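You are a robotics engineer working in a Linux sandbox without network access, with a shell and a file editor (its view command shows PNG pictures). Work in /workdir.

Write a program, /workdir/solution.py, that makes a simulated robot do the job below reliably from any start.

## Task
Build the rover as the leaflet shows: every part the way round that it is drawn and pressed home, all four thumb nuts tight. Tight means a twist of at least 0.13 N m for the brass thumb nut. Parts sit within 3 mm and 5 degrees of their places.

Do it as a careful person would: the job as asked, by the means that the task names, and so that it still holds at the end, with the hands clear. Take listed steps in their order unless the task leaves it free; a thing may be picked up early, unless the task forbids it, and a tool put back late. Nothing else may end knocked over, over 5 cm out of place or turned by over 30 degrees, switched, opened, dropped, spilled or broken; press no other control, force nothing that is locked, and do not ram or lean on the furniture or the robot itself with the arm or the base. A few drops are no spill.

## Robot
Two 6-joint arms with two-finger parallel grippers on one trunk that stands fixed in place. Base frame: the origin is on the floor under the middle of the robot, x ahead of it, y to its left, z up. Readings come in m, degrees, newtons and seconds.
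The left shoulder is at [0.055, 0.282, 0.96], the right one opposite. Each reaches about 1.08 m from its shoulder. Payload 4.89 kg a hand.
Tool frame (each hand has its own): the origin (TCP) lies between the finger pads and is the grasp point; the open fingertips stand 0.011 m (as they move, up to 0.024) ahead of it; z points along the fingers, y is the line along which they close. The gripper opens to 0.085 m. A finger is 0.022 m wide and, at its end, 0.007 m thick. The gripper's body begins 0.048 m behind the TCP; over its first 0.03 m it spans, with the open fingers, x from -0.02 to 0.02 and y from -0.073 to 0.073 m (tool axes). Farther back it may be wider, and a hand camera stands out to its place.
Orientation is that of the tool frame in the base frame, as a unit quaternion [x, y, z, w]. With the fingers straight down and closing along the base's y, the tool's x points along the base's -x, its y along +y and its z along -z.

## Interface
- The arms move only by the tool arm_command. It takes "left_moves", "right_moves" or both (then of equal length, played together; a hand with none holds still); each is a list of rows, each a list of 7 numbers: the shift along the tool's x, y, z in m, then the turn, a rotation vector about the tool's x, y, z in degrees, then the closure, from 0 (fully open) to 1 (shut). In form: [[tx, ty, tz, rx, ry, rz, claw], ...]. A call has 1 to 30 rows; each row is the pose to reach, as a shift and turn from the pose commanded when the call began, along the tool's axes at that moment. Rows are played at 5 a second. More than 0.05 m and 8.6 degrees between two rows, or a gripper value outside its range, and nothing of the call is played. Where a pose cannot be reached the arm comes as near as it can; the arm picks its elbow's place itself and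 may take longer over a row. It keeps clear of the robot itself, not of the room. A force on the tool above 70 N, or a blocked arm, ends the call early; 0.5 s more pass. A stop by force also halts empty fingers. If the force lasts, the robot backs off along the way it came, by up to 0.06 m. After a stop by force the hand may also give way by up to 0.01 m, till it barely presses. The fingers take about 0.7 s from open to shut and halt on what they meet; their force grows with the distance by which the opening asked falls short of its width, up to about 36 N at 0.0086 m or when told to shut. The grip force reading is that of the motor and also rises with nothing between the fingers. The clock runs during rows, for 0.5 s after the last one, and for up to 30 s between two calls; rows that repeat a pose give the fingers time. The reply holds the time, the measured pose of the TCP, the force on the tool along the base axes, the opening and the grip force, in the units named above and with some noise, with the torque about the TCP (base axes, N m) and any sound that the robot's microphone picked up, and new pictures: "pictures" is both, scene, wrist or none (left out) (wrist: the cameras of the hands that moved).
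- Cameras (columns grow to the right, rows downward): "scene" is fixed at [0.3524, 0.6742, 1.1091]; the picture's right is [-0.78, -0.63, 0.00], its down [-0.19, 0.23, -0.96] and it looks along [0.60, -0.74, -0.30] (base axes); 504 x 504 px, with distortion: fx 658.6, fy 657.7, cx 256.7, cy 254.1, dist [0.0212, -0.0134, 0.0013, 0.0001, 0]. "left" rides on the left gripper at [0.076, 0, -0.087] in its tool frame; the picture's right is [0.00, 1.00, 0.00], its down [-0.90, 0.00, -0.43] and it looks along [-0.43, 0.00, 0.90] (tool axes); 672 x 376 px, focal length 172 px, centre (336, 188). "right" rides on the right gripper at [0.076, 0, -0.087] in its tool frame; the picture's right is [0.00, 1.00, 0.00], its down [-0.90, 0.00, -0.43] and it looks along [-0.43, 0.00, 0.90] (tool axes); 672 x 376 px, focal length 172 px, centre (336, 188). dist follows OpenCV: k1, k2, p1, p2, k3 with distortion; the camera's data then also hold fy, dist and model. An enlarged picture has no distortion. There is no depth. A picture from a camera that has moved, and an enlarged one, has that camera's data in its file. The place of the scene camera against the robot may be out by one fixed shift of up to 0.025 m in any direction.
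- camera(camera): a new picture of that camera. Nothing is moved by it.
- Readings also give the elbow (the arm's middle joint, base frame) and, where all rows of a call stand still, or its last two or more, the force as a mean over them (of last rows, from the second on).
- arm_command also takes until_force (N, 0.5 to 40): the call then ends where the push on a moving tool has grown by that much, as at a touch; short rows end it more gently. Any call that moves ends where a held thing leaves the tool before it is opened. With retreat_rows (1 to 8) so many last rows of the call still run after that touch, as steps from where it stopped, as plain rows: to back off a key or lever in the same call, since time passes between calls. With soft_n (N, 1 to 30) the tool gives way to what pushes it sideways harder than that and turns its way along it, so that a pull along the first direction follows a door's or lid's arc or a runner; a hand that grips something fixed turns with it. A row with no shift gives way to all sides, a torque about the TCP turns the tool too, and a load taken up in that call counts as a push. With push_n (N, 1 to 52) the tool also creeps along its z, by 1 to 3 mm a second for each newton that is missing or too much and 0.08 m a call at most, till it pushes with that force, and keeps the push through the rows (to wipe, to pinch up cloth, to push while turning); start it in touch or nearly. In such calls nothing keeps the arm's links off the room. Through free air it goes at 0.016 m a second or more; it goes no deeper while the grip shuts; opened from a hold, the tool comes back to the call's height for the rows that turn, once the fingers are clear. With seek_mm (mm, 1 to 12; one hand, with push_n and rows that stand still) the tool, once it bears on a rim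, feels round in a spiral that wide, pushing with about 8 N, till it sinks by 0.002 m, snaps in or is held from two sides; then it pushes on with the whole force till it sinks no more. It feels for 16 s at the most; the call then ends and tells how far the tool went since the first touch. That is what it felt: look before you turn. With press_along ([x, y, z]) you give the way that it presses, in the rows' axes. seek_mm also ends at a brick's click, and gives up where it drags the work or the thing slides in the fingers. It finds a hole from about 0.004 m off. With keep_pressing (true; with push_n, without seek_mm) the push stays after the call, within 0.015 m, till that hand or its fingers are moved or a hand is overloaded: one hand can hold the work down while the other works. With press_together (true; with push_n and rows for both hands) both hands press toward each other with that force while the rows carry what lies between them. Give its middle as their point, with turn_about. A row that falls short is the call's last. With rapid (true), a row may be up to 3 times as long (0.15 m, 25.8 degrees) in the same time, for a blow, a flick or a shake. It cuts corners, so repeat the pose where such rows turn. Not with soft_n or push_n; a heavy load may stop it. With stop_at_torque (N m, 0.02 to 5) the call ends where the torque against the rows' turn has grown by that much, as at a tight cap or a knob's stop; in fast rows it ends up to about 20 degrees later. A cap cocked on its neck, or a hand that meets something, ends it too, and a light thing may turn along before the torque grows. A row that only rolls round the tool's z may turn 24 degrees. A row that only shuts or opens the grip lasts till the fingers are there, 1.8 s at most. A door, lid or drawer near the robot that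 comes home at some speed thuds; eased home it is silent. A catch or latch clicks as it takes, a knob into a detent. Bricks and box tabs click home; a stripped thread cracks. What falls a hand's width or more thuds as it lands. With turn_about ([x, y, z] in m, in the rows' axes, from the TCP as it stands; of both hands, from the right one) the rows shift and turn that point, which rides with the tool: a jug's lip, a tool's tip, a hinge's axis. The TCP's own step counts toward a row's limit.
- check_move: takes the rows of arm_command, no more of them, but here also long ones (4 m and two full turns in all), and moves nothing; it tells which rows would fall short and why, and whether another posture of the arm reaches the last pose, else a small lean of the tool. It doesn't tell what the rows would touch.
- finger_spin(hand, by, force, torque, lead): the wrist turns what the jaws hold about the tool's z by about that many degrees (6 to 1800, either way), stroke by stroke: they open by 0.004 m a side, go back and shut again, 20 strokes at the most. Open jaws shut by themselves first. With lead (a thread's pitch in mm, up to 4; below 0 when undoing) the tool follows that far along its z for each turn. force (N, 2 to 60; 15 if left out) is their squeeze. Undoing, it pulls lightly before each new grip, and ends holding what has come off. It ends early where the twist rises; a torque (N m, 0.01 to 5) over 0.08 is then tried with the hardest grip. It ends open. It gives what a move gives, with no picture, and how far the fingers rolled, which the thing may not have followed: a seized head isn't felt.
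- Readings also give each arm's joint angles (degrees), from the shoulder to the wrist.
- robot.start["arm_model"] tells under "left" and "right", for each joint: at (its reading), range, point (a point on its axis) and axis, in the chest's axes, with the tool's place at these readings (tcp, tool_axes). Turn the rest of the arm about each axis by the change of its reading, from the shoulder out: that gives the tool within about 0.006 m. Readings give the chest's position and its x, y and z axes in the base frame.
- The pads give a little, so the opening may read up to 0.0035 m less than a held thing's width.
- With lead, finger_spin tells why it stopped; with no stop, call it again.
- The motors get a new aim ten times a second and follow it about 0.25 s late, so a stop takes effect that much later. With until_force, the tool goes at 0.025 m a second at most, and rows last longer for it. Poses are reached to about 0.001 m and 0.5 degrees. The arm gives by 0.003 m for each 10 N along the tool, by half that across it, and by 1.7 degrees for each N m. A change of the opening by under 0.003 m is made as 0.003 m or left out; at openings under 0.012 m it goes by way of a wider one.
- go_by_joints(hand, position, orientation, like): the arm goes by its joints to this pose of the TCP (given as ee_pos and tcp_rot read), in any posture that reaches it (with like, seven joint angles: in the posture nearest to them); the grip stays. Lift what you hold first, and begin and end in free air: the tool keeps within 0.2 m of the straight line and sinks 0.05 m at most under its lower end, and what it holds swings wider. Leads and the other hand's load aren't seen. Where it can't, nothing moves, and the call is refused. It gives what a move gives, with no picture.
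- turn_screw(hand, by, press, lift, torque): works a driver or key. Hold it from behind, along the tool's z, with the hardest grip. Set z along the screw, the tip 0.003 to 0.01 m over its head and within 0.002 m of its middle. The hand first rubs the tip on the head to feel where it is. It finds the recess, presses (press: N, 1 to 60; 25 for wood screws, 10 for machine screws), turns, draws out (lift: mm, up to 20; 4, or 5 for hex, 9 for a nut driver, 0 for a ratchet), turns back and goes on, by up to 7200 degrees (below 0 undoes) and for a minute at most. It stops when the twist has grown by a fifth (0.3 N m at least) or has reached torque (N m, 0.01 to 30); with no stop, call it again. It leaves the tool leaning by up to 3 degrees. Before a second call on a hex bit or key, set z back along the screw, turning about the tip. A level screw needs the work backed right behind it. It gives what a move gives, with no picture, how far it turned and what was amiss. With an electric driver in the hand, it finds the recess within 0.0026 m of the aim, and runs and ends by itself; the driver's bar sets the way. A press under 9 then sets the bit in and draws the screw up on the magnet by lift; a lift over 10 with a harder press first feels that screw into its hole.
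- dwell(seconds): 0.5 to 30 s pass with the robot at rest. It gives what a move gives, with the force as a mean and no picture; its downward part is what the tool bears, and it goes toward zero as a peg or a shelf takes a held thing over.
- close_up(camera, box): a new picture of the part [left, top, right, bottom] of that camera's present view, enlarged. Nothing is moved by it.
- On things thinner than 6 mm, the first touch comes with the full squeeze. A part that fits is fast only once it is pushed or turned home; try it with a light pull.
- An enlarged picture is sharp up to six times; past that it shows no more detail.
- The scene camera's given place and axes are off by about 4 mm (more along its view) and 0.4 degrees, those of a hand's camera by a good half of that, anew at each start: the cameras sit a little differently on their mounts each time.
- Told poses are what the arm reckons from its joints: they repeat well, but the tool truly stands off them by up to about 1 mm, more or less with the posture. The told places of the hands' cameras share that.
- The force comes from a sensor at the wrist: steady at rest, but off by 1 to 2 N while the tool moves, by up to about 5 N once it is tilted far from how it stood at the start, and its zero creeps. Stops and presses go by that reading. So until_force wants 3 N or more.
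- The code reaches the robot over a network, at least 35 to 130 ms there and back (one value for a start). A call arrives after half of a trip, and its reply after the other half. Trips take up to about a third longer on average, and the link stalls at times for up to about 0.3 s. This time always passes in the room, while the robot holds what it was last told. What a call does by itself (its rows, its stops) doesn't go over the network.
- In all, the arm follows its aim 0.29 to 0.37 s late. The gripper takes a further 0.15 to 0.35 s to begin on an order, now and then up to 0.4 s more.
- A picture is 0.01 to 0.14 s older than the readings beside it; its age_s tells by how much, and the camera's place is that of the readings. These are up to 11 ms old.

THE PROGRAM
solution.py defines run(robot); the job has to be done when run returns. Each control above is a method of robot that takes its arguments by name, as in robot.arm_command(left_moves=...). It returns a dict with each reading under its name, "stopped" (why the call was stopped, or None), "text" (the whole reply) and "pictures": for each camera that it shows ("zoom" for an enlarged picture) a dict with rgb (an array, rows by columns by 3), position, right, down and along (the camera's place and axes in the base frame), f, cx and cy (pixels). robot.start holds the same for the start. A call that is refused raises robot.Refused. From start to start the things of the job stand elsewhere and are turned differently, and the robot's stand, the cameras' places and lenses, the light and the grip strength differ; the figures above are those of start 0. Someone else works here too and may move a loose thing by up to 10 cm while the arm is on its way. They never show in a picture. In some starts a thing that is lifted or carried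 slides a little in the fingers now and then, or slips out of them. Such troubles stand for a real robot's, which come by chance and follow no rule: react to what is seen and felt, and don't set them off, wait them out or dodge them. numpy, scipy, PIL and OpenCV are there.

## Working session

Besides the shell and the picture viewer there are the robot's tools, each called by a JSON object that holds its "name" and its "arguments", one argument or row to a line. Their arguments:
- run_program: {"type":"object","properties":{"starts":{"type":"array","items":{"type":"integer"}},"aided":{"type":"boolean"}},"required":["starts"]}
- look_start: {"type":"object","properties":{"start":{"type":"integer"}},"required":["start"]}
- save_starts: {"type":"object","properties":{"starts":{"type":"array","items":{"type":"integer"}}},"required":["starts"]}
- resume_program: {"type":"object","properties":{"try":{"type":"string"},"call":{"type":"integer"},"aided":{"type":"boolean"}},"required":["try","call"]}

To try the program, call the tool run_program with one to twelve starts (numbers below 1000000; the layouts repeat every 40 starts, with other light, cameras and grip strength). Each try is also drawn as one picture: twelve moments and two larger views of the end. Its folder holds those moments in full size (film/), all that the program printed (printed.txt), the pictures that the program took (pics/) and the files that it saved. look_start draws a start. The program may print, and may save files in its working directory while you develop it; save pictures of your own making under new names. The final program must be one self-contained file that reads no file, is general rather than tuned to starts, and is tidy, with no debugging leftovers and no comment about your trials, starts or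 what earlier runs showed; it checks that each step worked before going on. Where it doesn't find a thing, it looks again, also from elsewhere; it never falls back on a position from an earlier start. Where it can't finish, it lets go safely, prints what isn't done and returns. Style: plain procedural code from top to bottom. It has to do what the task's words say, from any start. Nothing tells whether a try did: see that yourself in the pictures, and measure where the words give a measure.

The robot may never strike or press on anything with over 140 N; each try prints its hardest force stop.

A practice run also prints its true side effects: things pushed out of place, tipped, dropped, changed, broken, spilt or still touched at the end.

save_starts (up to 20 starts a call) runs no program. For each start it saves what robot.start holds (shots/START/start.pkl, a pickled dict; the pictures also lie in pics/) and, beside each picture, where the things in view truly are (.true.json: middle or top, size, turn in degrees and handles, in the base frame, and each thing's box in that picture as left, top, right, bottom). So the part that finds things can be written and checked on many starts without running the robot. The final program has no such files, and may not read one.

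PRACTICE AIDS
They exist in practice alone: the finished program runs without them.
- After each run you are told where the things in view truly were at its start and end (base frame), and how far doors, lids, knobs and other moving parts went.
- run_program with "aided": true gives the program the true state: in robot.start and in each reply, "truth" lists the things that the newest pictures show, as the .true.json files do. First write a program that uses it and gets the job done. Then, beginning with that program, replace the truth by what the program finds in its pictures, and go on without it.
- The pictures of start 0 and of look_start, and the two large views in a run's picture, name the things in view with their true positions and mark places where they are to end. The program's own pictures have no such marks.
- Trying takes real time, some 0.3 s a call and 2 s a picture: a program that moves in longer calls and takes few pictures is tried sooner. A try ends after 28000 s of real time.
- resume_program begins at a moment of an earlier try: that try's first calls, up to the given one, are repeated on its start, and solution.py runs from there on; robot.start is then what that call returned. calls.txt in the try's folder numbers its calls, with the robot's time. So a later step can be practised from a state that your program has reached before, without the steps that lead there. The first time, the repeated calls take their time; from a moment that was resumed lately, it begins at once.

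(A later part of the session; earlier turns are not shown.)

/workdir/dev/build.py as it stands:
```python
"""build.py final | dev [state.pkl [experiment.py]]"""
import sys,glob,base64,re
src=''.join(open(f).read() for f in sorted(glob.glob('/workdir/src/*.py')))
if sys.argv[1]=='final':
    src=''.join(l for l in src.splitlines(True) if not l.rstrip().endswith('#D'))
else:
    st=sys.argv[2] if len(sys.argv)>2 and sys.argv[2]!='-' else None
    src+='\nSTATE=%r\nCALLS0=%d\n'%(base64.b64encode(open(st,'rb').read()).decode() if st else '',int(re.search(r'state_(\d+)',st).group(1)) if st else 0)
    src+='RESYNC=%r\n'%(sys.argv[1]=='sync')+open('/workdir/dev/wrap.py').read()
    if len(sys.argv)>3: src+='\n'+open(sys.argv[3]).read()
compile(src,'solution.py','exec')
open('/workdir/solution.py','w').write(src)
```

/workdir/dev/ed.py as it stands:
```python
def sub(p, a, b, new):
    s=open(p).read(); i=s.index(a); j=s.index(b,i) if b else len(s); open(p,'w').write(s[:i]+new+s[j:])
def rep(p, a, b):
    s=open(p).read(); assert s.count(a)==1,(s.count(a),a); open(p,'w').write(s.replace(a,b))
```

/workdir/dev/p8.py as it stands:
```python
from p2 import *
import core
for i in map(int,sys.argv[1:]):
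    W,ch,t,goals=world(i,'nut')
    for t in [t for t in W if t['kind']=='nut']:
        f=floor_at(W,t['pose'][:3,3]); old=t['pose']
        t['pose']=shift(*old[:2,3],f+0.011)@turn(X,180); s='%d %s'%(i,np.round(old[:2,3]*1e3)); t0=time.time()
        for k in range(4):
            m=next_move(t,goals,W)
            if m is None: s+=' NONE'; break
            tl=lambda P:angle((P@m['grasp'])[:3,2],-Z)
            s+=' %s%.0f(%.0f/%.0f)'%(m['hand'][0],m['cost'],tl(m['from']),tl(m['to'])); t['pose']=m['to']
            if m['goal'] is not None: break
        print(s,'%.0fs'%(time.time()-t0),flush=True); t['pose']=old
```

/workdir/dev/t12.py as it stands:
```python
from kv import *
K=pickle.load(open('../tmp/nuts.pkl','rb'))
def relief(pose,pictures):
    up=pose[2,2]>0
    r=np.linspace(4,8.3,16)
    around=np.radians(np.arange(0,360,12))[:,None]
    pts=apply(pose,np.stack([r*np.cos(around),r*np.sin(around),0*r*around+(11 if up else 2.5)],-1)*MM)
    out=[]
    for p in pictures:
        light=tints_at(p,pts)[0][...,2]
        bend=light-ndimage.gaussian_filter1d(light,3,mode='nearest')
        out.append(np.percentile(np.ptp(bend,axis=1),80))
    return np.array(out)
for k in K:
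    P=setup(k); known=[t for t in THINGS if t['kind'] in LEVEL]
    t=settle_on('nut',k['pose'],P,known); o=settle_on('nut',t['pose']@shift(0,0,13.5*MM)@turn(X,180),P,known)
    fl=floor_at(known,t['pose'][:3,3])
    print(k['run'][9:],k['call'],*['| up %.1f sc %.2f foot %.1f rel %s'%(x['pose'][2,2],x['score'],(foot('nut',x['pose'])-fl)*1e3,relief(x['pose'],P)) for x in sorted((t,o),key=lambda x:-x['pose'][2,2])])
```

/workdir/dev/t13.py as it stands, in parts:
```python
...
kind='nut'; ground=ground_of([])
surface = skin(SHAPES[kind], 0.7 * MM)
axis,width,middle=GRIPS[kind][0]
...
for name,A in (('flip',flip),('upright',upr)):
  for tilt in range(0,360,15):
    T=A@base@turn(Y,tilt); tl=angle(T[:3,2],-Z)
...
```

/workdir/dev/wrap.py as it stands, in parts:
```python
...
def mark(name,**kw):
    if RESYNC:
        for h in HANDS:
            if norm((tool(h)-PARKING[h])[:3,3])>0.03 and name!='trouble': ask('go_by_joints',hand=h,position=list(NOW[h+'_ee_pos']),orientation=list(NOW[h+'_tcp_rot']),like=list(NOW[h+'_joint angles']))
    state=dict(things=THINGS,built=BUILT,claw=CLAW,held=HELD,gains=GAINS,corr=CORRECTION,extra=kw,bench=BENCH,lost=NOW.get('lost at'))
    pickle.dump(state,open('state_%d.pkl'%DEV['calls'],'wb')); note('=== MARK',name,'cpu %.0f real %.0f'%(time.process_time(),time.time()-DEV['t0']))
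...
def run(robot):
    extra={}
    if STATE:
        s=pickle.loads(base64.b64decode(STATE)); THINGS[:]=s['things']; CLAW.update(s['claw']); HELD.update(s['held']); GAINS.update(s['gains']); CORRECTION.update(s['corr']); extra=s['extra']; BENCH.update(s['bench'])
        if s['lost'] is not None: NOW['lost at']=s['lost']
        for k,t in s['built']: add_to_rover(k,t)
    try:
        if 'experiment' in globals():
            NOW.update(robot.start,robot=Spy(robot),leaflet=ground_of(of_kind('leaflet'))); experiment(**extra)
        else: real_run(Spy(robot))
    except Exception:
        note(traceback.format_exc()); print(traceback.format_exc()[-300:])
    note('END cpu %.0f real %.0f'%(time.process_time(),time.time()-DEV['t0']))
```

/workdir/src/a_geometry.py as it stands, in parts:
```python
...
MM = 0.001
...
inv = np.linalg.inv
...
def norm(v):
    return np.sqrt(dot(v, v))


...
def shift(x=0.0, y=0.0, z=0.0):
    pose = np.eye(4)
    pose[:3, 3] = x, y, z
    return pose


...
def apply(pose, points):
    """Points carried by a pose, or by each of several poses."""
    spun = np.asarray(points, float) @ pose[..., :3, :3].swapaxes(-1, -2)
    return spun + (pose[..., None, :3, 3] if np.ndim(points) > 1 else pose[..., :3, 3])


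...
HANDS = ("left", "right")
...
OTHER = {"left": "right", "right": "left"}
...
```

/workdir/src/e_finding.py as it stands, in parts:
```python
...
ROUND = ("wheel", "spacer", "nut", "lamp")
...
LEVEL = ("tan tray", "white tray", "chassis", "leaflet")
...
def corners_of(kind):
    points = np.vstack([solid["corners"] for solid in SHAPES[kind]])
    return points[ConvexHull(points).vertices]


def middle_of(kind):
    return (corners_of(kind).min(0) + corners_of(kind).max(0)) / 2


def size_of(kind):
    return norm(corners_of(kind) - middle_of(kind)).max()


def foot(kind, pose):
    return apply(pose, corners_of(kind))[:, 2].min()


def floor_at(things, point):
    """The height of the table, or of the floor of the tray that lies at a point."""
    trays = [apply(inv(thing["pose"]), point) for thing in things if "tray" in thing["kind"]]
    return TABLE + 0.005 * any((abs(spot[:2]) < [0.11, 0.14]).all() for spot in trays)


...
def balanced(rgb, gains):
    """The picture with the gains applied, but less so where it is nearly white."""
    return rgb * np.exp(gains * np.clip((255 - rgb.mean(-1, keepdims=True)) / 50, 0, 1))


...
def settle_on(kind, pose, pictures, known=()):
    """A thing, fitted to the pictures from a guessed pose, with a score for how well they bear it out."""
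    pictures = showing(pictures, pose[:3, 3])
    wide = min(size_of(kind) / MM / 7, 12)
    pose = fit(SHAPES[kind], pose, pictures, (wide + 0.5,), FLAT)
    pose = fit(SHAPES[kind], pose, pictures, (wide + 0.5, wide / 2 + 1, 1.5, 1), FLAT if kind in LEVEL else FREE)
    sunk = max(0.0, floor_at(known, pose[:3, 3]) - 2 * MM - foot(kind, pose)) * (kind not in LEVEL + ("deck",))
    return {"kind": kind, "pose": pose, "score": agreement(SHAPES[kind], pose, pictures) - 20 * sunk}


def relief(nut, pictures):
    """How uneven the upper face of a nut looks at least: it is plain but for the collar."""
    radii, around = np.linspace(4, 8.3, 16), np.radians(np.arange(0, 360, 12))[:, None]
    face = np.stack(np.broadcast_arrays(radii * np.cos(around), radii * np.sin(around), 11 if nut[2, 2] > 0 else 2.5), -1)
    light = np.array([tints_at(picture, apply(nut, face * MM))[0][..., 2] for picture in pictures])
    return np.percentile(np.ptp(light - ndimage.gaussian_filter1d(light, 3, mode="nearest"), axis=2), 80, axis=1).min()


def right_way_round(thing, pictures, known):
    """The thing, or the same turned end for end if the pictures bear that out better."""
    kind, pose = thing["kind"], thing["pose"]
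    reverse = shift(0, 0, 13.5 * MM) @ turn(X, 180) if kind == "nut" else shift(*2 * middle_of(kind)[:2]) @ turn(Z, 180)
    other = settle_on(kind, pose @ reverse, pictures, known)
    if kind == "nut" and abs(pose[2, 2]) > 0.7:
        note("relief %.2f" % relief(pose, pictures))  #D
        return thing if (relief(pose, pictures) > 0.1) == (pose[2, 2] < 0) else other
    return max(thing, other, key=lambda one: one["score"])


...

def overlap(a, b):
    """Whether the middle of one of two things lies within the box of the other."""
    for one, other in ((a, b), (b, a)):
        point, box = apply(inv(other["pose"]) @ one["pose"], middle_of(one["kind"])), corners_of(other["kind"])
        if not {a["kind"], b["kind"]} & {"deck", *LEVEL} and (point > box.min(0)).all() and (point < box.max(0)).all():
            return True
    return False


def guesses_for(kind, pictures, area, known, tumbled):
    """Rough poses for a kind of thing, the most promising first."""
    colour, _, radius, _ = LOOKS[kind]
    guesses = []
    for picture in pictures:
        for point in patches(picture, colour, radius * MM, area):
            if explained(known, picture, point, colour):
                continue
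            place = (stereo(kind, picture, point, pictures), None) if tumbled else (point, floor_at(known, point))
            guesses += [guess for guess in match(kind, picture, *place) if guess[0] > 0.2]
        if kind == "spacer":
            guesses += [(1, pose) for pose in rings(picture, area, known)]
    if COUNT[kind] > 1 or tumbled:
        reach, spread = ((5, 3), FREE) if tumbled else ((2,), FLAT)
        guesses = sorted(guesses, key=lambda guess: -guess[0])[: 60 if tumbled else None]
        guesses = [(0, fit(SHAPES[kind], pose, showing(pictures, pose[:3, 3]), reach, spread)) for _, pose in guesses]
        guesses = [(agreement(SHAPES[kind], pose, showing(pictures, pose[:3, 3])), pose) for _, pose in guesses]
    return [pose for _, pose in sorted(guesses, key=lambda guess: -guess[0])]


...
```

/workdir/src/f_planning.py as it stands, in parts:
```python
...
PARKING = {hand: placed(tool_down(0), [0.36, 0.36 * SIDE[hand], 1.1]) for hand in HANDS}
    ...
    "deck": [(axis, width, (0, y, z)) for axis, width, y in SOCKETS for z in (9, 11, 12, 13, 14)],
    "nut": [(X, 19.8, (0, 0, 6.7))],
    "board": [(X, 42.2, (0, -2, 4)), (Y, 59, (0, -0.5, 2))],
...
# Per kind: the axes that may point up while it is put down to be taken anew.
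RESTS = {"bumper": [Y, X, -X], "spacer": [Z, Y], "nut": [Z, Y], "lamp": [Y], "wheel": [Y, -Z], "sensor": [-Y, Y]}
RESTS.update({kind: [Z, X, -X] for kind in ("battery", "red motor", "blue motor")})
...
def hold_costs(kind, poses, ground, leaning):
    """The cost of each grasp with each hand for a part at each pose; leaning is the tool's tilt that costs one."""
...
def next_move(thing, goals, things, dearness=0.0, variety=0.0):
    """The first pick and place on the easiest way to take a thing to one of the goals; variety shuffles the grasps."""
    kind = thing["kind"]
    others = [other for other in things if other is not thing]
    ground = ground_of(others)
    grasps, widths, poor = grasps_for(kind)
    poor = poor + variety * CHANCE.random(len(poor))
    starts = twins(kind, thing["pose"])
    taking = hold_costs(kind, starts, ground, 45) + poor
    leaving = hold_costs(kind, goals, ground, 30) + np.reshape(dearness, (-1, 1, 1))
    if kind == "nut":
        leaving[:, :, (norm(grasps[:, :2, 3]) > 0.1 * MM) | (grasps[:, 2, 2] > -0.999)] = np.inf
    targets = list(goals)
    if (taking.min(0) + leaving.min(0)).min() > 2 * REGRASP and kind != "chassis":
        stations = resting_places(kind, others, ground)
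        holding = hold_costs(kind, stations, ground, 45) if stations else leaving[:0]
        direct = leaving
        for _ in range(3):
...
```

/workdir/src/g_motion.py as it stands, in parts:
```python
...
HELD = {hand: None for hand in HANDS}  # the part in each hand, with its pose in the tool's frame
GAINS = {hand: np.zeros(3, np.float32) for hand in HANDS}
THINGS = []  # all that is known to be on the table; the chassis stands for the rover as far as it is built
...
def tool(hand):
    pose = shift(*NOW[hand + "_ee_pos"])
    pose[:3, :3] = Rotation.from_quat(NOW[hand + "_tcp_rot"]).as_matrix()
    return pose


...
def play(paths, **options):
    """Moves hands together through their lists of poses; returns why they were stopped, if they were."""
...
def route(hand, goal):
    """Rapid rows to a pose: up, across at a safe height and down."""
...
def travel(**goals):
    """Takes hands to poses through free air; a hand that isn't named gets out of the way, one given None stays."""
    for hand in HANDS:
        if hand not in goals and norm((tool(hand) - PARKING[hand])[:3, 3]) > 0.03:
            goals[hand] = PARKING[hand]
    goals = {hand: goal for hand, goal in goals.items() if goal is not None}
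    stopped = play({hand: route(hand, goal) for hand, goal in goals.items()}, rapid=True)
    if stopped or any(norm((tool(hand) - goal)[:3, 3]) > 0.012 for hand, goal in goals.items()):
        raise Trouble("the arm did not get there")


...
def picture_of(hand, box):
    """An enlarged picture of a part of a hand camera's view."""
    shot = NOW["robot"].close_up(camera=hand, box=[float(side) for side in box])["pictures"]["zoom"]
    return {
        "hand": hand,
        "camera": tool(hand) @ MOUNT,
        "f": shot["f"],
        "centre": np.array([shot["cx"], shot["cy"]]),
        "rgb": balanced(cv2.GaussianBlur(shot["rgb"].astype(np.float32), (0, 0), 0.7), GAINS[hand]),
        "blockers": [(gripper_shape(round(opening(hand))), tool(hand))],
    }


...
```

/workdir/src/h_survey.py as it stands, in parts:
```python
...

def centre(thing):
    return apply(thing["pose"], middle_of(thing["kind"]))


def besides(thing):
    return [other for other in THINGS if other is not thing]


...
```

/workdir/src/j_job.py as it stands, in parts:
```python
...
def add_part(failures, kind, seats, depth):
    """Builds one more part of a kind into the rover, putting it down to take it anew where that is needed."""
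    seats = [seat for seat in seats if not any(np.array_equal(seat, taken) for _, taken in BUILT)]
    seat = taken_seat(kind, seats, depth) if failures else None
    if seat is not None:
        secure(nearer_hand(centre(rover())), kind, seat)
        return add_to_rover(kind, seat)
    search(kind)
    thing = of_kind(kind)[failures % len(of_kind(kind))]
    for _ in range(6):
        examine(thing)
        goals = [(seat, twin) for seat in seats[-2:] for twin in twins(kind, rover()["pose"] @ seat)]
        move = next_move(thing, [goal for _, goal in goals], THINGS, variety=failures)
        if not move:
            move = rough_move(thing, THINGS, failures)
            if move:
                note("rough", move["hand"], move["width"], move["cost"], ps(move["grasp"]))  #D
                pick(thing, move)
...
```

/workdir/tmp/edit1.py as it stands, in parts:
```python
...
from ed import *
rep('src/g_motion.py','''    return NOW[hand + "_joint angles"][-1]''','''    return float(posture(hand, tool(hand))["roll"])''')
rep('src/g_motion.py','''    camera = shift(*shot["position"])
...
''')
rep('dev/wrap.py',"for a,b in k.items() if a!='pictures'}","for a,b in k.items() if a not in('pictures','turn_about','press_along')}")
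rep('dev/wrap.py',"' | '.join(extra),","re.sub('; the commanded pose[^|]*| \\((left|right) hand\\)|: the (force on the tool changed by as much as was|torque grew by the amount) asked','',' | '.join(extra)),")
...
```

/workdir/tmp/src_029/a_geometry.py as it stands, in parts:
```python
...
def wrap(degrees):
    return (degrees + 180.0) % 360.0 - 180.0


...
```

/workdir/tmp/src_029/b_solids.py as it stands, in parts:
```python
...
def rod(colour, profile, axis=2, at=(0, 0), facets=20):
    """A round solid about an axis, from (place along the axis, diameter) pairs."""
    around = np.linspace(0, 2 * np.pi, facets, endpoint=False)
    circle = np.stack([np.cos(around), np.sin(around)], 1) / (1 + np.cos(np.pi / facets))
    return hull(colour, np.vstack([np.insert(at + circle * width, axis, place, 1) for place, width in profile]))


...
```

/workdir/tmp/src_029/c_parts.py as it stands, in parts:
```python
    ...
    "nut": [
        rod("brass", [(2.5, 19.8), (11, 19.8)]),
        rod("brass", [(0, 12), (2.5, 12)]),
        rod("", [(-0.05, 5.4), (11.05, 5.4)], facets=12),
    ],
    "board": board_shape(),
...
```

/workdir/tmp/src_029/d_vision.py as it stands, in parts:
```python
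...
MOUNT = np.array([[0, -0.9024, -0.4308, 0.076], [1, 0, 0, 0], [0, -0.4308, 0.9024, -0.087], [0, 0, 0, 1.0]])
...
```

View /workdir/tmp/a.png

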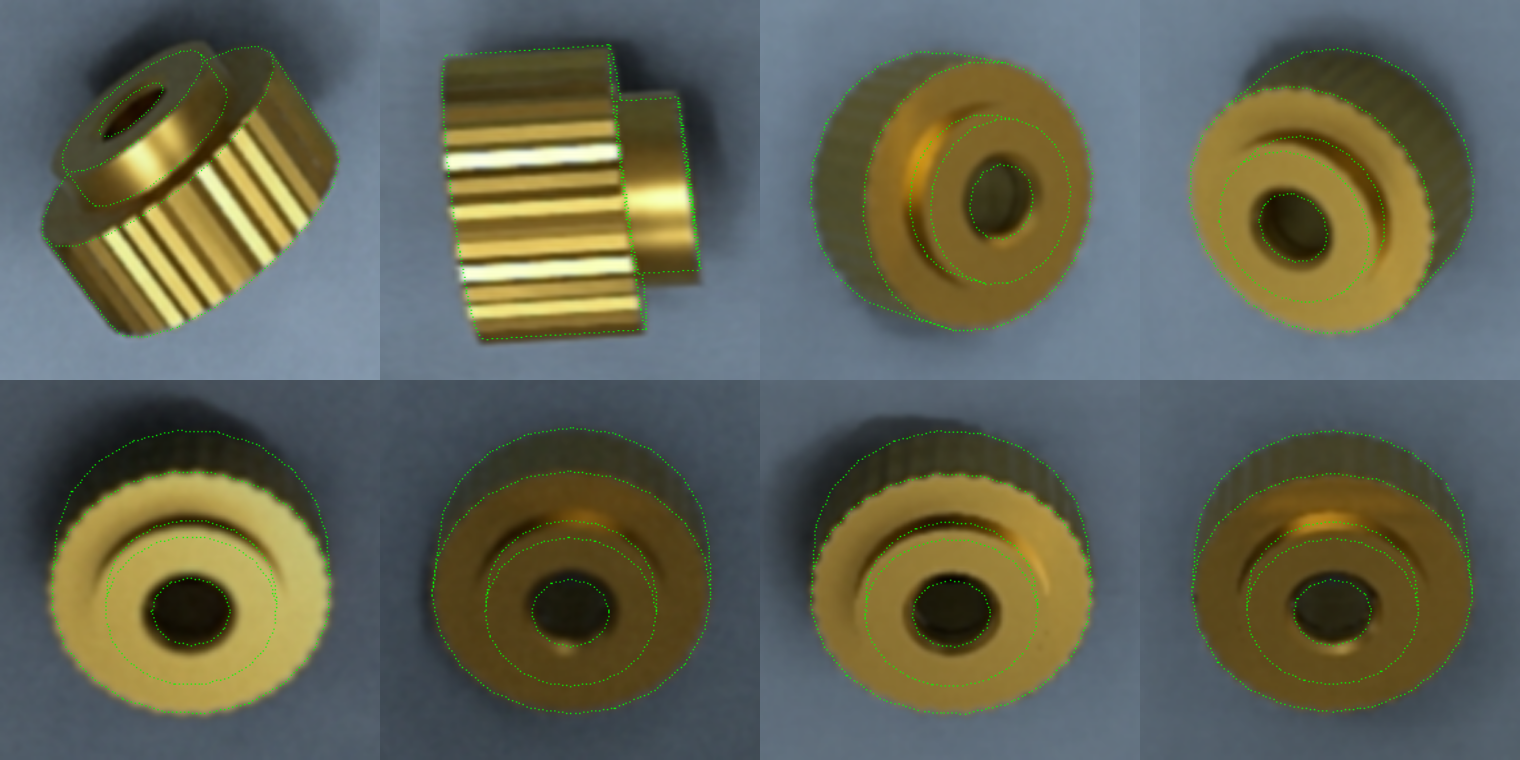

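```bash
cd /workdir && cat > tmp/e.py <<'EOF'
import sys; sys.path.insert(0,'dev')
from ed import *
p='src/c_parts.py'
rep(p,'''        rod("brass", [(2.5, 19.8), (11, 19.8)]),
        rod("brass", [(0, 12), (2.5, 12)]),
        rod("", [(-0.05, 5.4), (11.05, 5.4)], facets=12),
''','''        rod("brass", [(3, 19.7), (11, 19.7)]),
        rod("brass", [(0, 13), (3, 13)]),
        rod("", [(-0.05, 6.5), (11.05, 5.4)], facets=12),
''')
p='src/e_finding.py'
rep(p,'11 if nut[2, 2] > 0 else 2.5','11 if nut[2, 2] > 0 else 3')
rep(p,'shift(0, 0, 13.5 * MM)','shift(0, 0, 14 * MM)')
sub(p,'def overlap','def guesses_for','''def overlap(a, b):
    """Whether the middle of one of two things lies within the box of the other, or right over that of its like."""
    for one, other in ((a, b), (b, a)):
        point, box = apply(inv(other["pose"]) @ one["pose"], middle_of(one["kind"])), corners_of(other["kind"])
        if not {a["kind"], b["kind"]} & {"deck", *LEVEL} and (point > box.min(0)).all() and (point < box.max(0)).all():
            return True
    return a["kind"] == b["kind"] and norm((centre(a) - centre(b))[:2]) < 6 * MM


''')
rep(p,'''def size_of(kind):''','''def centre(thing):
    return apply(thing["pose"], middle_of(thing["kind"]))


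def size_of(kind):''')
p='src/h_survey.py'
sub(p,'def centre(thing)','def besides','')
p='src/f_planning.py'
rep(p,'"nut": [(X, 19.8, (0, 0, 6.7))]','"nut": [(X, 19.8, (0, 0, 7))]')
rep(p,'''    taking = hold_costs(kind, starts, ground, 45) + poor
''','''    sunk = max(0.0, floor_at(others, centre(thing)) - foot(kind, thing["pose"])) * (kind in ROUND)
    taking = hold_costs(kind, shift(0, 0, min(sunk, 1.5 * MM)) @ starts, ground, 45) + poor
''')
p='src/g_motion.py'
rep(p,'''GAINS = {hand''','''WHITE = {hand: 195.0 for hand in HANDS}  # the brightest that each camera has shown
GAINS = {hand''')
rep(p,'''    return {
        "hand": hand,
        "camera": tool(hand) @ MOUNT,''','''    rgb = cv2.GaussianBlur(shot["rgb"].astype(np.float32), (0, 0), 0.7)
    WHITE[hand] = max(WHITE[hand], float(cv2.blur(rgb.mean(-1), (5, 5)).max()))
    return {
        "hand": hand,
        "camera": tool(hand) @ MOUNT,''')
rep(p,'balanced(cv2.GaussianBlur(shot["rgb"].astype(np.float32), (0, 0), 0.7), GAINS[hand])','balanced(rgb * max(1.0, 250 / WHITE[hand]), GAINS[hand])')
rep(p,'''            goals[hand] = PARKING[hand]
''','''            goals[hand] = PARKING[hand]
            if goals.get(OTHER[hand]) is not None and norm((tool(hand) - goals[OTHER[hand]])[:2, 3]) < 0.3:
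                play({hand: route(hand, goals.pop(hand))}, rapid=True)
''')
p='dev/wrap.py'
rep(p,"gains=GAINS,","gains=GAINS,white=WHITE,")
rep(p,"GAINS.update(s['gains']);","GAINS.update(s['gains']); WHITE.update(s.get('white',{}));")
EOF
python tmp/e.py; sed -n '/^def travel/,/^def glide/p' src/g_motion.py; cd dev; (python p8.py 0 25 & python p8.py 27 34; wait) 2>&1 | sort; python t12.py | awk '{print $1,$2,$5,$7,$9,$11,$12,$13,"|",$(NF-7),$(NF-5),$(NF-3)}' | sed -n '15,18p;44,66p'
```

```text
def travel(**goals):
    """Takes hands to poses through free air; a hand that isn't named gets out of the way, one given None stays."""
    for hand in HANDS:
        if hand not in goals and norm((tool(hand) - PARKING[hand])[:3, 3]) > 0.03:
            goals[hand] = PARKING[hand]
            if goals.get(OTHER[hand]) is not None and norm((tool(hand) - goals[OTHER[hand]])[:2, 3]) < 0.3:
                play({hand: route(hand, goals.pop(hand))}, rapid=True)
    goals = {hand: goal for hand, goal in goals.items() if goal is not None}
    stopped = play({hand: route(hand, goal) for hand, goal in goals.items()}, rapid=True)
    if stopped or any(norm((tool(hand) - goal)[:3, 3]) > 0.012 for hand, goal in goals.items()):
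        raise Trouble("the arm did not get there")


def glide(hand, goal, step=0.02, **options):
0 [ 773. -361.] r29(60/30) l14(60/30) l2(0/0) 7s
0 [ 911. -380.] NONE 3s
0 [ 956. -252.] r29(60/30) l14(60/30) l2(0/0) 7s
0 [ 958. -182.] r29(60/30) l14(60/30) l2(0/0) 7s
25 [ 721. -253.] r29(60/30) r14(60/30) r2(0/0) 7s
25 [1066. -168.] NONE 3s
25 [869. -50.] NONE 3s
25 [914. -50.] NONE 3s
27 [ 635. -394.] r28(60/30) r14(60/30) l2(0/0) 8s
27 [ 882. -217.] NONE 3s
27 [612.  47.] l28(60/30) l14(60/30) l2(0/0) 8s
27 [711. -48.] r30(60/30) r14(60/30) l2(0/0) 8s
34 [ 669. -217.] r28(60/30) r14(60/30) r2(0/0) 8s
34 [ 717. -132.] NONE 3s
34 [ 719. -250.] r28(60/30) r14(60/30) r2(0/0) 8s
34 [ 751. -306.] r28(60/30) r14(60/30) r2(0/0) 8s
40 373 1.0 0.61 0.4 [0.02 0.01] | | -1.0 0.50 3.0
40 418 1.0 0.62 0.2 [0.02 0.02] | | -1.0 0.51 2.8
40 460 1.0 0.60 -2.9 [0.6 1.17] | | -1.0 0.58 -0.1
47 365 1.0 0.65 -0.5 [0.01 0.03] | | -1.0 0.50 2.4
55 737 1.0 0.58 -0.7 [0.03 0.01] | | -1.0 0.46 2.2
65 677 1.0 0.51 -0.3 [0.03 0.05] | | -1.0 0.43 2.5
65 722 1.0 0.64 -2.9 [0.47 0.31] | | -1.0 0.62 0.0
65 766 1.0 0.47 -0.4 [0.02 0.04] | | -1.0 0.41 2.2
65 811 1.0 0.57 0.4 [0.01 0.02] | | -1.0 0.48 3.4
65 825 1.0 0.48 -0.4 [0.02 0.05] | | -1.0 0.41 2.3
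65 872 1.0 0.44 -3.2 [1.02 0.6 ] | -1.0 0.46 -0.8
65 916 1.0 0.51 -2.9 [1.03 0.27] | | -1.0 0.48 0.0
65 960 1.0 0.49 -3.2 [1. 0.23] | | -1.0 0.47 -0.4
65 1004 1.0 0.54 -0.9 [0.61 0.43] | | -1.0 0.51 1.2
65 1018 -0.0 0.63 -1.0 [0.3 0.42] | | -0.0 0.43 -0.7
65 1032 1.0 0.62 -0.1 [0.01 0.02] | | -1.0 0.52 2.9
67 428 1.0 0.60 0.4 [0.01 0.04] | | -1.0 0.49 3.4
67 442 1.0 0.57 -0.2 [0.01 0.02] | | -1.0 0.44 2.8
67 487 1.0 0.58 -0.7 [0.01 0.03] | | -1.0 0.45 2.2
67 532 0.9 0.01 10.1 [0.02 0.02] | | -0.9 0.01 8.6
67 567 1.0 0.60 -0.4 [0.02 0.02] | | -1.0 0.46 2.6
67 655 1.0 0.58 -3.6 [0.52 0.29] | | -1.0 0.57 -0.8
67 853 1.0 0.60 -2.8 [0.99 0.24] | | -1.0 0.54 -0.0
67 897 1.0 0.58 -3.2 [0.97 0.3 ] | -1.0 0.55 -0.5
67 941 1.0 0.60 -2.8 [0.9 0.18] | | -1.0 0.55 0.1
71 380 1.0 0.56 0.2 [0.03 0.05] | | -1.0 0.46 3.2
71 425 1.0 0.54 0.3 [0.02 0.05] | | -1.0 0.45 3.3
```

```bash
cd /workdir && python - <<'EOF'
import sys; sys.path.insert(0,'dev')
from ed import *
rep('src/f_planning.py','"nut": [Z, Y]','"nut": [Z, Y, -Z]')
rep('dev/p8.py','range(4)','range(6)')
EOF
cd dev; (python p8.py 0 25 & python p8.py 27 34; wait) 2>&1 | sort; sed -i 's/SHAPES\[kind\], 0.7/SHAPES[kind], 0.7/; s/for tilt in range(0,360,15):/for tilt in range(0,360,5):/; s/tl<29/tl<44/' t13.py; python t13.py | grep flip
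```

```text
0 [ 773. -361.] r29(60/30) l14(60/30) l2(0/0) 8s
0 [ 911. -380.] r39(0/0) r29(60/30) l14(60/30) l2(0/0) 11s
0 [ 956. -252.] r29(60/30) l14(60/30) l2(0/0) 8s
0 [ 958. -182.] r29(60/30) l14(60/30) l2(0/0) 8s
25 [ 721. -253.] r29(60/30) r14(60/30) r2(0/0) 5s
25 [1066. -168.] r42(45/45) r29(60/30) r14(60/30) r2(0/0) 7s
25 [869. -50.] r39(0/0) r29(60/30) r14(60/30) r2(0/0) 11s
25 [914. -50.] r40(15/15) r29(60/30) r14(60/30) r2(0/0) 12s
27 [ 635. -394.] r28(60/30) r14(60/30) l2(0/0) 10s
27 [ 882. -217.] r37(0/0) r28(60/30) r14(60/30) l2(0/0) 14s
27 [612.  47.] l28(60/30) l14(60/30) l2(0/0) 10s
27 [711. -48.] r30(60/30) r14(60/30) l2(0/0) 9s
34 [ 669. -217.] r28(60/30) r14(60/30) r2(0/0) 8s
34 [ 717. -132.] r38(0/0) l28(60/30) l14(60/30) l2(0/0) 11s
34 [ 719. -250.] r28(60/30) r14(60/30) r2(0/0) 9s
34 [ 751. -306.] r28(60/30) r14(60/30) r2(0/0) 5s
flip 45 45 (0.31, 4, -0.5, 4.6, [0.8, 1.1]) (0.25, 5, -1.0, 4.3, [1.9, 0.7]) (0.25, 4, -1.0, 3.7, [1.2, 1.4]) (0.19, 5, -1.5, 3.4, [2.2, 1.1]) (0.19, 4, -1.5, 3.2, [1.5, 1.8]) (0.19, 3, -1.5, 3.8, [0.8, 2.5])
flip 50 50 (0.37, 5, 0.0, 4.6, [0.8, 1.0]) (0.3, 6, -0.5, 4.1, [1.9, 0.8]) (0.3, 5, -0.5, 3.7, [1.1, 1.4]) (0.24, 6, -1.0, 3.3, [2.2, 1.1]) (0.24, 5, -1.0, 3.2, [1.5, 1.8]) (0.24, 4, -1.0, 4.1, [0.7, 2.4])
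flip 55 55 (0.5, 6, 1.0, 5.5, [0.7, 0.7]) (0.43, 6, 0.5, 4.1, [1.0, 1.1]) (0.36, 6, 0.0, 3.5, [1.3, 1.5]) (0.33, 7, 0.0, 3.6, [2.1, 1.0]) (0.31, 6, -0.5, 3.0, [1.6, 2.0]) (0.31, 5, -0.5, 3.9, [0.8, 2.5])
flip 60 60 (0.49, 7, 1.5, 4.2, [1.2, 1.0]) (0.43, 7, 1.0, 3.5, [1.4, 1.4]) (0.43, 6, 0.5, 3.9, [0.8, 2.3]) (0.39, 8, 1.0, 3.7, [2.3, 0.9]) (0.39, 7, 0.5, 3.1, [1.7, 1.8]) (0.38, 6, 0.0, 3.3, [1.0, 2.8])
```

```bash
cd /workdir/dev; (timeout 570 python p1.py $(seq 1 2 39) > ../tmp/p1a.txt & timeout 570 python p1.py $(seq 0 2 38) > ../tmp/p1b.txt; wait); cat ../tmp/p1a.txt ../tmp/p1b.txt | grep "^[0-9]" | sort -n | sed 's/([0-9]\{1,2\}\/[0-9]\{1,2\})//g' | cut -c1-260
```

```text
0: site 5.2 l11.2 [825. -21.] y90 w78 [blue motor 2] |bat L5 |bum R27> R15> R7{r3} |red L5 |blu R3 |whe L3 R4 |spa L2 L3 L3 L5 |dec L8 |nut R7 R12> R2 R3 R14> L3 |boa R2 |sen R7{r3} |lam R10 31s
1: site 3.4 l7.2 [724.  41.] y90 w32 [blue motor 2] |bat L5 |bum R27> R18> L6{r3} |red L4 |blu R3 |whe L3 R3 |spa L2 L3 L3 |dec L3 |nut R12> R2 R3 R2 R2 |boa R3 |sen R15> R6{r3} |lam R15> R6 40s
2: site 3.9 l7.5 [784.  85.] y-90 w32 |bat L4 |bum R3{l3} |red L4 |blu R5 |whe L3 R3 |spa L3 L3 L3 L3 |dec L3 |nut R11> R2 L3 R3 R15> L2 |boa R3 |sen L12{l3} |lam R9 19s
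3: site 2.7 r6.4 [773.  32.] y90 w32 |bat L6 |bum R3{r3} |red L4 |blu R4 |whe L3 R4 |spa L3 L2 L3 L4 |dec L3 |nut R2 R3 R2 R13> R3 |boa R3 |sen L21> R6{r3} |lam R18> R6 23s
4: site 2.8 r7.2 [788. -59.] y90 w32 |bat L7 |bum R3{r3} |red L4 |blu R4 |whe L3 R3 |spa L2 L3 L3 L4 |dec L4 |nut R3 R12> R2 R3 R12> R3 |boa R2 |sen R6{r3} |lam R8 19s
5: site 2.9 r7.0 [799. -35.] y90 w32 |bat L6 |bum R3{r3} |red L4 |blu R4 |whe L3 R3 |spa L2 L3 L3 L4 |dec L3 |nut R3 R2 R11> R2 R4 |boa R2 |sen R14> R6{r3} |lam R7 22s
6: site 3.1 r7.5 [793. -51.] y-90 w32 |bat L4 |bum R3{l3} |red L4 |blu R4 |whe L3 R3 |spa L3 L2 L4 L4 |dec L3 |nut R2 R3 R3 R13> L3 |boa R3 |sen R7{l3} |lam R8 19s
7: site 4.3 l8.4 [826.  21.] y-90 w32 |bat L4 |bum R3{l3} |red L4 |blu R16> R4 |whe L3 R4 |spa L3 L5 L3 L5 |dec L4 |nut R13> R2 R4 R12> R3 L3 |boa R3 |sen L24> L6{l3} |lam R14 27s
8: site 3.3 r7.1 [685. -70.] y-75 w32 [blue motor 2] |bat L4 |bum R17> R6{l3} |red L4 |blu L3 |whe L3 R3 |spa L3 L3 L2 L3 |dec L3 |nut R3 R3 R3 R3 |boa R6 |sen R15> L6{l3} |lam R8 31s
9: site 2.8 l6.8 [735.  60.] y-30 w32 |bat L5 |bum R18> R6{l4} |red R5 |blu L4 |whe L3 R3 |spa L2 L2 L3 L3 |dec L2 |nut R2 R3{l7} R3 R4{r7} |boa R3 |sen R15> R6{l3} |lam R16> R6 29s
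10: site 3.4 r7.4 [744.  -2.] y-75 w32 [bumper 2] |bat L4 |bum R17> R6{l3} |red L4 |blu R4 |whe L3 R3 |spa L2 L2 L2 L3 |dec L3 |nut R2 R3 R3 R4 |boa R2 |sen R9{l3} |lam R17> R6 33s
11: site 3.4 l7.3 [737.  31.] y90 w32 [sensor 2] |bat L4 |bum R3{r3} |red L4 |blu R4 |whe L3 R3 |spa L3 L2 L3 L3 |dec L3 |nut R2 R3 R3 R3 |boa R3 |sen R6{r3} |lam R8 20s
12: site 3.4 l7.1 [800.  25.] y-90 w32 |bat L4 |bum R18> R6{l3} |red L4 |blu L4 |whe L3 R4 |spa L3 L3 L3 L3 |dec L3 |nut R3 R15> L2 R3 R13> L2 |boa R13> R2 |sen R9{l3} |lam R8 24s
13: site 4.2 l7.9 [776.  99.] y90 w32 |bat L4 |bum R4{r3} |red L4 |blu R4 |whe L3 R3 |spa L3 L3 L3 L3 |dec L3 |nut R3 R3 R13> R2 L3 |boa R3 |sen R14> R6{r3} |lam R15> R6 24s
14: site 5.9 l12.3 [815.  63.] y90 w32 [nut 2] |bat L4 |bum R19> L7{r3} |red L4 |blu R4 |whe L3 R4 |spa L3 L2 L3 L3 |dec L7 |nut R3 R3 R12> R2 R21> L12> L2 |boa R3 |sen R6{r3} |lam R18> R6 26s
15: site 7.1 r13.3 [825.  31.] y90 w78 [blue motor 2] [sensor 2] |bat L5 |bum L19> L6{r3} |red L4 |blu R3 |whe L3 R4 |spa L3 L3 L3 L4 |dec L5 |nut R4 R3 R2 L5 |boa R3 |sen R6{r3} |lam R19> L6 28s
16: site 2.2 r6.1 [720. -62.] y-90 w32 |bat L6 |bum R3{l3} |red L4 |blu R4 |whe L3 R3 |spa L3 L3 L3 |dec L3 |nut R2 R12> R2 R3 R3 |boa R2 |sen R7{l3} |lam R8 20s
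17: site 2.2 l5.6 [716. -20.] y-15 w32 |bat L6 |bum R17> R6{l5} |red L4 |blu R4 |whe L3 R3 |spa L2 L3 L2 L3 |dec L2 |nut R2 R12> R2 R3 R3 |boa R3 |sen R8{l4} |lam R17> R6 30s
18: site 2.2 r5.8 [725.  41.] y90 w32 |bat L4 |bum R17> R6{r3} |red L4 |blu R4 |whe L3 R3 |spa L3 L3 L3 L8 |dec L3 |nut R3 R2 R3 R13> R2 |boa R2 |sen R6{r3} |lam R8 26s
19: site 4.7 l8.9 [783.  69.] y-90 w32 [blue motor 2] |bat L4 |bum R18> R7{l3} |red L4 |blu L3 |whe L3 R4 |spa L3 L3 L3 L3 |dec L3 |nut R2 R4 R4{r6} R12> L3 |boa R3 |sen L9{l3} |lam R9 27s
20: site 3.5 l8.0 [806.  20.] y-90 w32 |bat L4 |bum R17> R6{l3} |red L5 |blu L4 |whe L3 R4 |spa L3 L2 L3 L3 |dec L3 |nut R2 R3 R3 R12> L2 |boa R3 |sen R14> L6{l3} |lam R9 29s
21: site 3.9 l7.6 [724.  91.] y90 w32 [bumper 3] |bat L5 |bum R18> R7{r3} |red L4 |blu R4 |whe L3 R3 |spa L2 L2 L3 L3 |dec L3 |nut R3 R11> R2 R13> R2 R4 |boa R2 |sen R14> R6{r3} |lam R15> R6 37s
22: site 2.5 l6.2 [729.  -3.] y-75 w32 |bat L4 |bum R18> R6{l3} |red L4 |blu R4 |whe L3 R3 |spa L3 L3 L3 L3 |dec L2 |nut R3 R3 R4 R3 |boa R2 |sen R15> R6{l3} |lam R8 28s
23: site 2.3 l6.4 [695. 115.] y-75 w32 |bat L5 |bum R3{l3} |red L4 |blu L4 |whe L3 R3 |spa L2 L2 L2 L2 |dec L3 |nut R2 R3 L3 R12> L3 |boa R2 |sen R7{l3} |lam R18> R6 17s
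24: site 2.7 r6.5 [776. -70.] y90 w32 |bat L4 |bum R19> R7{r3} |red L4 |blu R5 |whe L3 R3 |spa L3 L3 L3 L5 |dec L3 |nut R3 R2 R2 R3 |boa R2 |sen R14> R6{r3} |lam R11 25s
25: site 4.2 l7.9 [783.  91.] y75 w32 |bat L4 |bum R5{r3} |red L4 |blu R4 |whe L3 R4 |spa L3 L2 R8 L3 |dec L3 |nut R12> L3 R3 R14> R2 R3 |boa R2 |sen NONE{r3} |lam R8 15s
26: site 3.7 l7.4 [804.  43.] y-90 w32 |bat L4 |bum R18> R6{l3} |red L4 |blu L4 |whe R3 L3 |spa L3 L3 L2 L11 |dec L3 |nut R12> R2 R5 R4 R11> L3 |boa R3 |sen R21> L6{l3} |lam R9 23s
27: site 3.0 l7.0 [724.  86.] y75 w32 |bat L4 |bum L4{r3} |red L4 |blu R4 |whe L3 R3 |spa L2 L3 L3 L3 |dec L3 |nut L3 R2 R2 R3 |boa R2 |sen R16> R6{r3} |lam R15> R6 18s
28: site 2.3 l6.2 [749.  10.] y-60 w32 |bat L5 |bum R3{l3} |red L4 |blu L4 |whe L3 R3 |spa L2 L2 L2 L3 |dec L3 |nut R4 R3 R3{r6} R4 |boa R2 |sen R14> R6{l3} |lam R17> R6 23s
29: site 3.3 l7.1 [665.  81.] y90 w32 [blue motor 2] |bat L4 |bum R5{r3} |red L4 |blu R3 |whe L3 R3 |spa L2 L2 L3 L3 |dec L3 |nut R3 R3 R3 R3 |boa R2 |sen R6{r3} |lam R8 21s
30: site 5.4 r10.8 [820.  36.] y-90 w78 [nut 3] |bat L4 |bum R19> R7{l3} |red L4 |blu R5 |whe L4 R4 |spa L3 L3 L3 L3 |dec L5 |nut R2 R3 R4 R15> L2 |boa R3 |sen R30> R16> L7{l3} |lam R8 31s
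31: site 3.3 l6.9 [733.  22.] y-30 w32 [blue motor 2] |bat L6 |bum NONE{l4} |red R5 |blu R4 |whe L3 R3 |spa L2 L2 L2 L3 |dec L2 |nut R2 R5{l7} R2{l7} R3 |boa R4 |sen R14> R6{l3} |lam R18> R6 32s
32: site 4.4 l8.7 [774.  51.] y-90 w32 [blue motor 2] |bat L6 |bum R18> R7{l3} |red L4 |blu R4 |whe L3 R4 |spa L3 L3 L3 L10 |dec L3 |nut R2 R4 R3 L3 |boa R3 |sen L15> L6{l3} |lam R18> R6 17s
33: site 4.2 l8.5 [824.  20.] y-90 w32 |bat L6 |bum R18> R6{l3} |red L4 |blu R5 |whe R3 L4 |spa L4 L3 L3 L3 |dec L13> L3 |nut R5 R12> R3 R4 L3 |boa R4 |sen R16> L6{l3} |lam R16> R6 15s
34: site 2.1 r5.9 [599.  37.] y-60 w32 |bat L5 |bum R18> R6{l3} |red L5 |blu R4 |whe L3 R3 |spa L2 L3 L2 L3 |dec L2 |nut R2 R2 R3{r6} R3 |boa R5 |sen R6{l3} |lam R8 11s
35: site 4.7 l9.9 [809. -18.] y90 w78 [nut 2] |bat L5 |bum R28> R17> R6{r3} |red L4 |blu R4 |whe L3 R4 |spa L2 L3 L3 L4 |dec L5 |nut R2 R3 R12> R2 R13> L3 |boa R3 |sen R26> R6{r3} |lam R7 18s
36: site 5.3 r10.7 [826. -22.] y-90 w78 [nut 2] |bat L5 |bum R3{l3} |red L4 |blu R4 |whe L3 R4 |spa L4 L2 L3 L3 |dec L4 |nut R2 R3 R4{r6} R12> L3 |boa R3 |sen R17> L6{l3} |lam R8 21s
37: site 2.7 l6.4 [764.  58.] y-60 w32 |bat L5 |bum R18> R6{l3} |red L4 |blu R4 |whe L3 R3 |spa L3 L2 L2 L3 |dec L3 |nut R3 R2 R3{l6} R3 |boa R2 |sen L15> L6{l3} |lam R12 21s
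38: site 2.2 r5.8 [741.   5.] y0 w32 |bat L4 |bum R3{r7} |red L4 |blu R4 |whe L3 R3 |spa L3 L3 L3 L3 |dec L2 |nut R12> R2 R2 R3 R3 |boa R3 |sen R15> R6{r6} |lam R8 13s
39: site 4.3 l8.0 [778. 110.] y-90 w32 |bat L4 |bum R18> R6{l3} |red L4 |blu L4 |whe L3 R3 |spa L2 L3 L3 L3 |dec L3 |nut R2 R3 R13> L2 R12> L3 |boa R3 |sen L19> L6{l3} |lam R15> R6 21s
```

```bash
cd /workdir && python dev/build.py dev && rm -rf tmp/src_031 && cp -r src tmp/src_031
```

```text
(no output)
```

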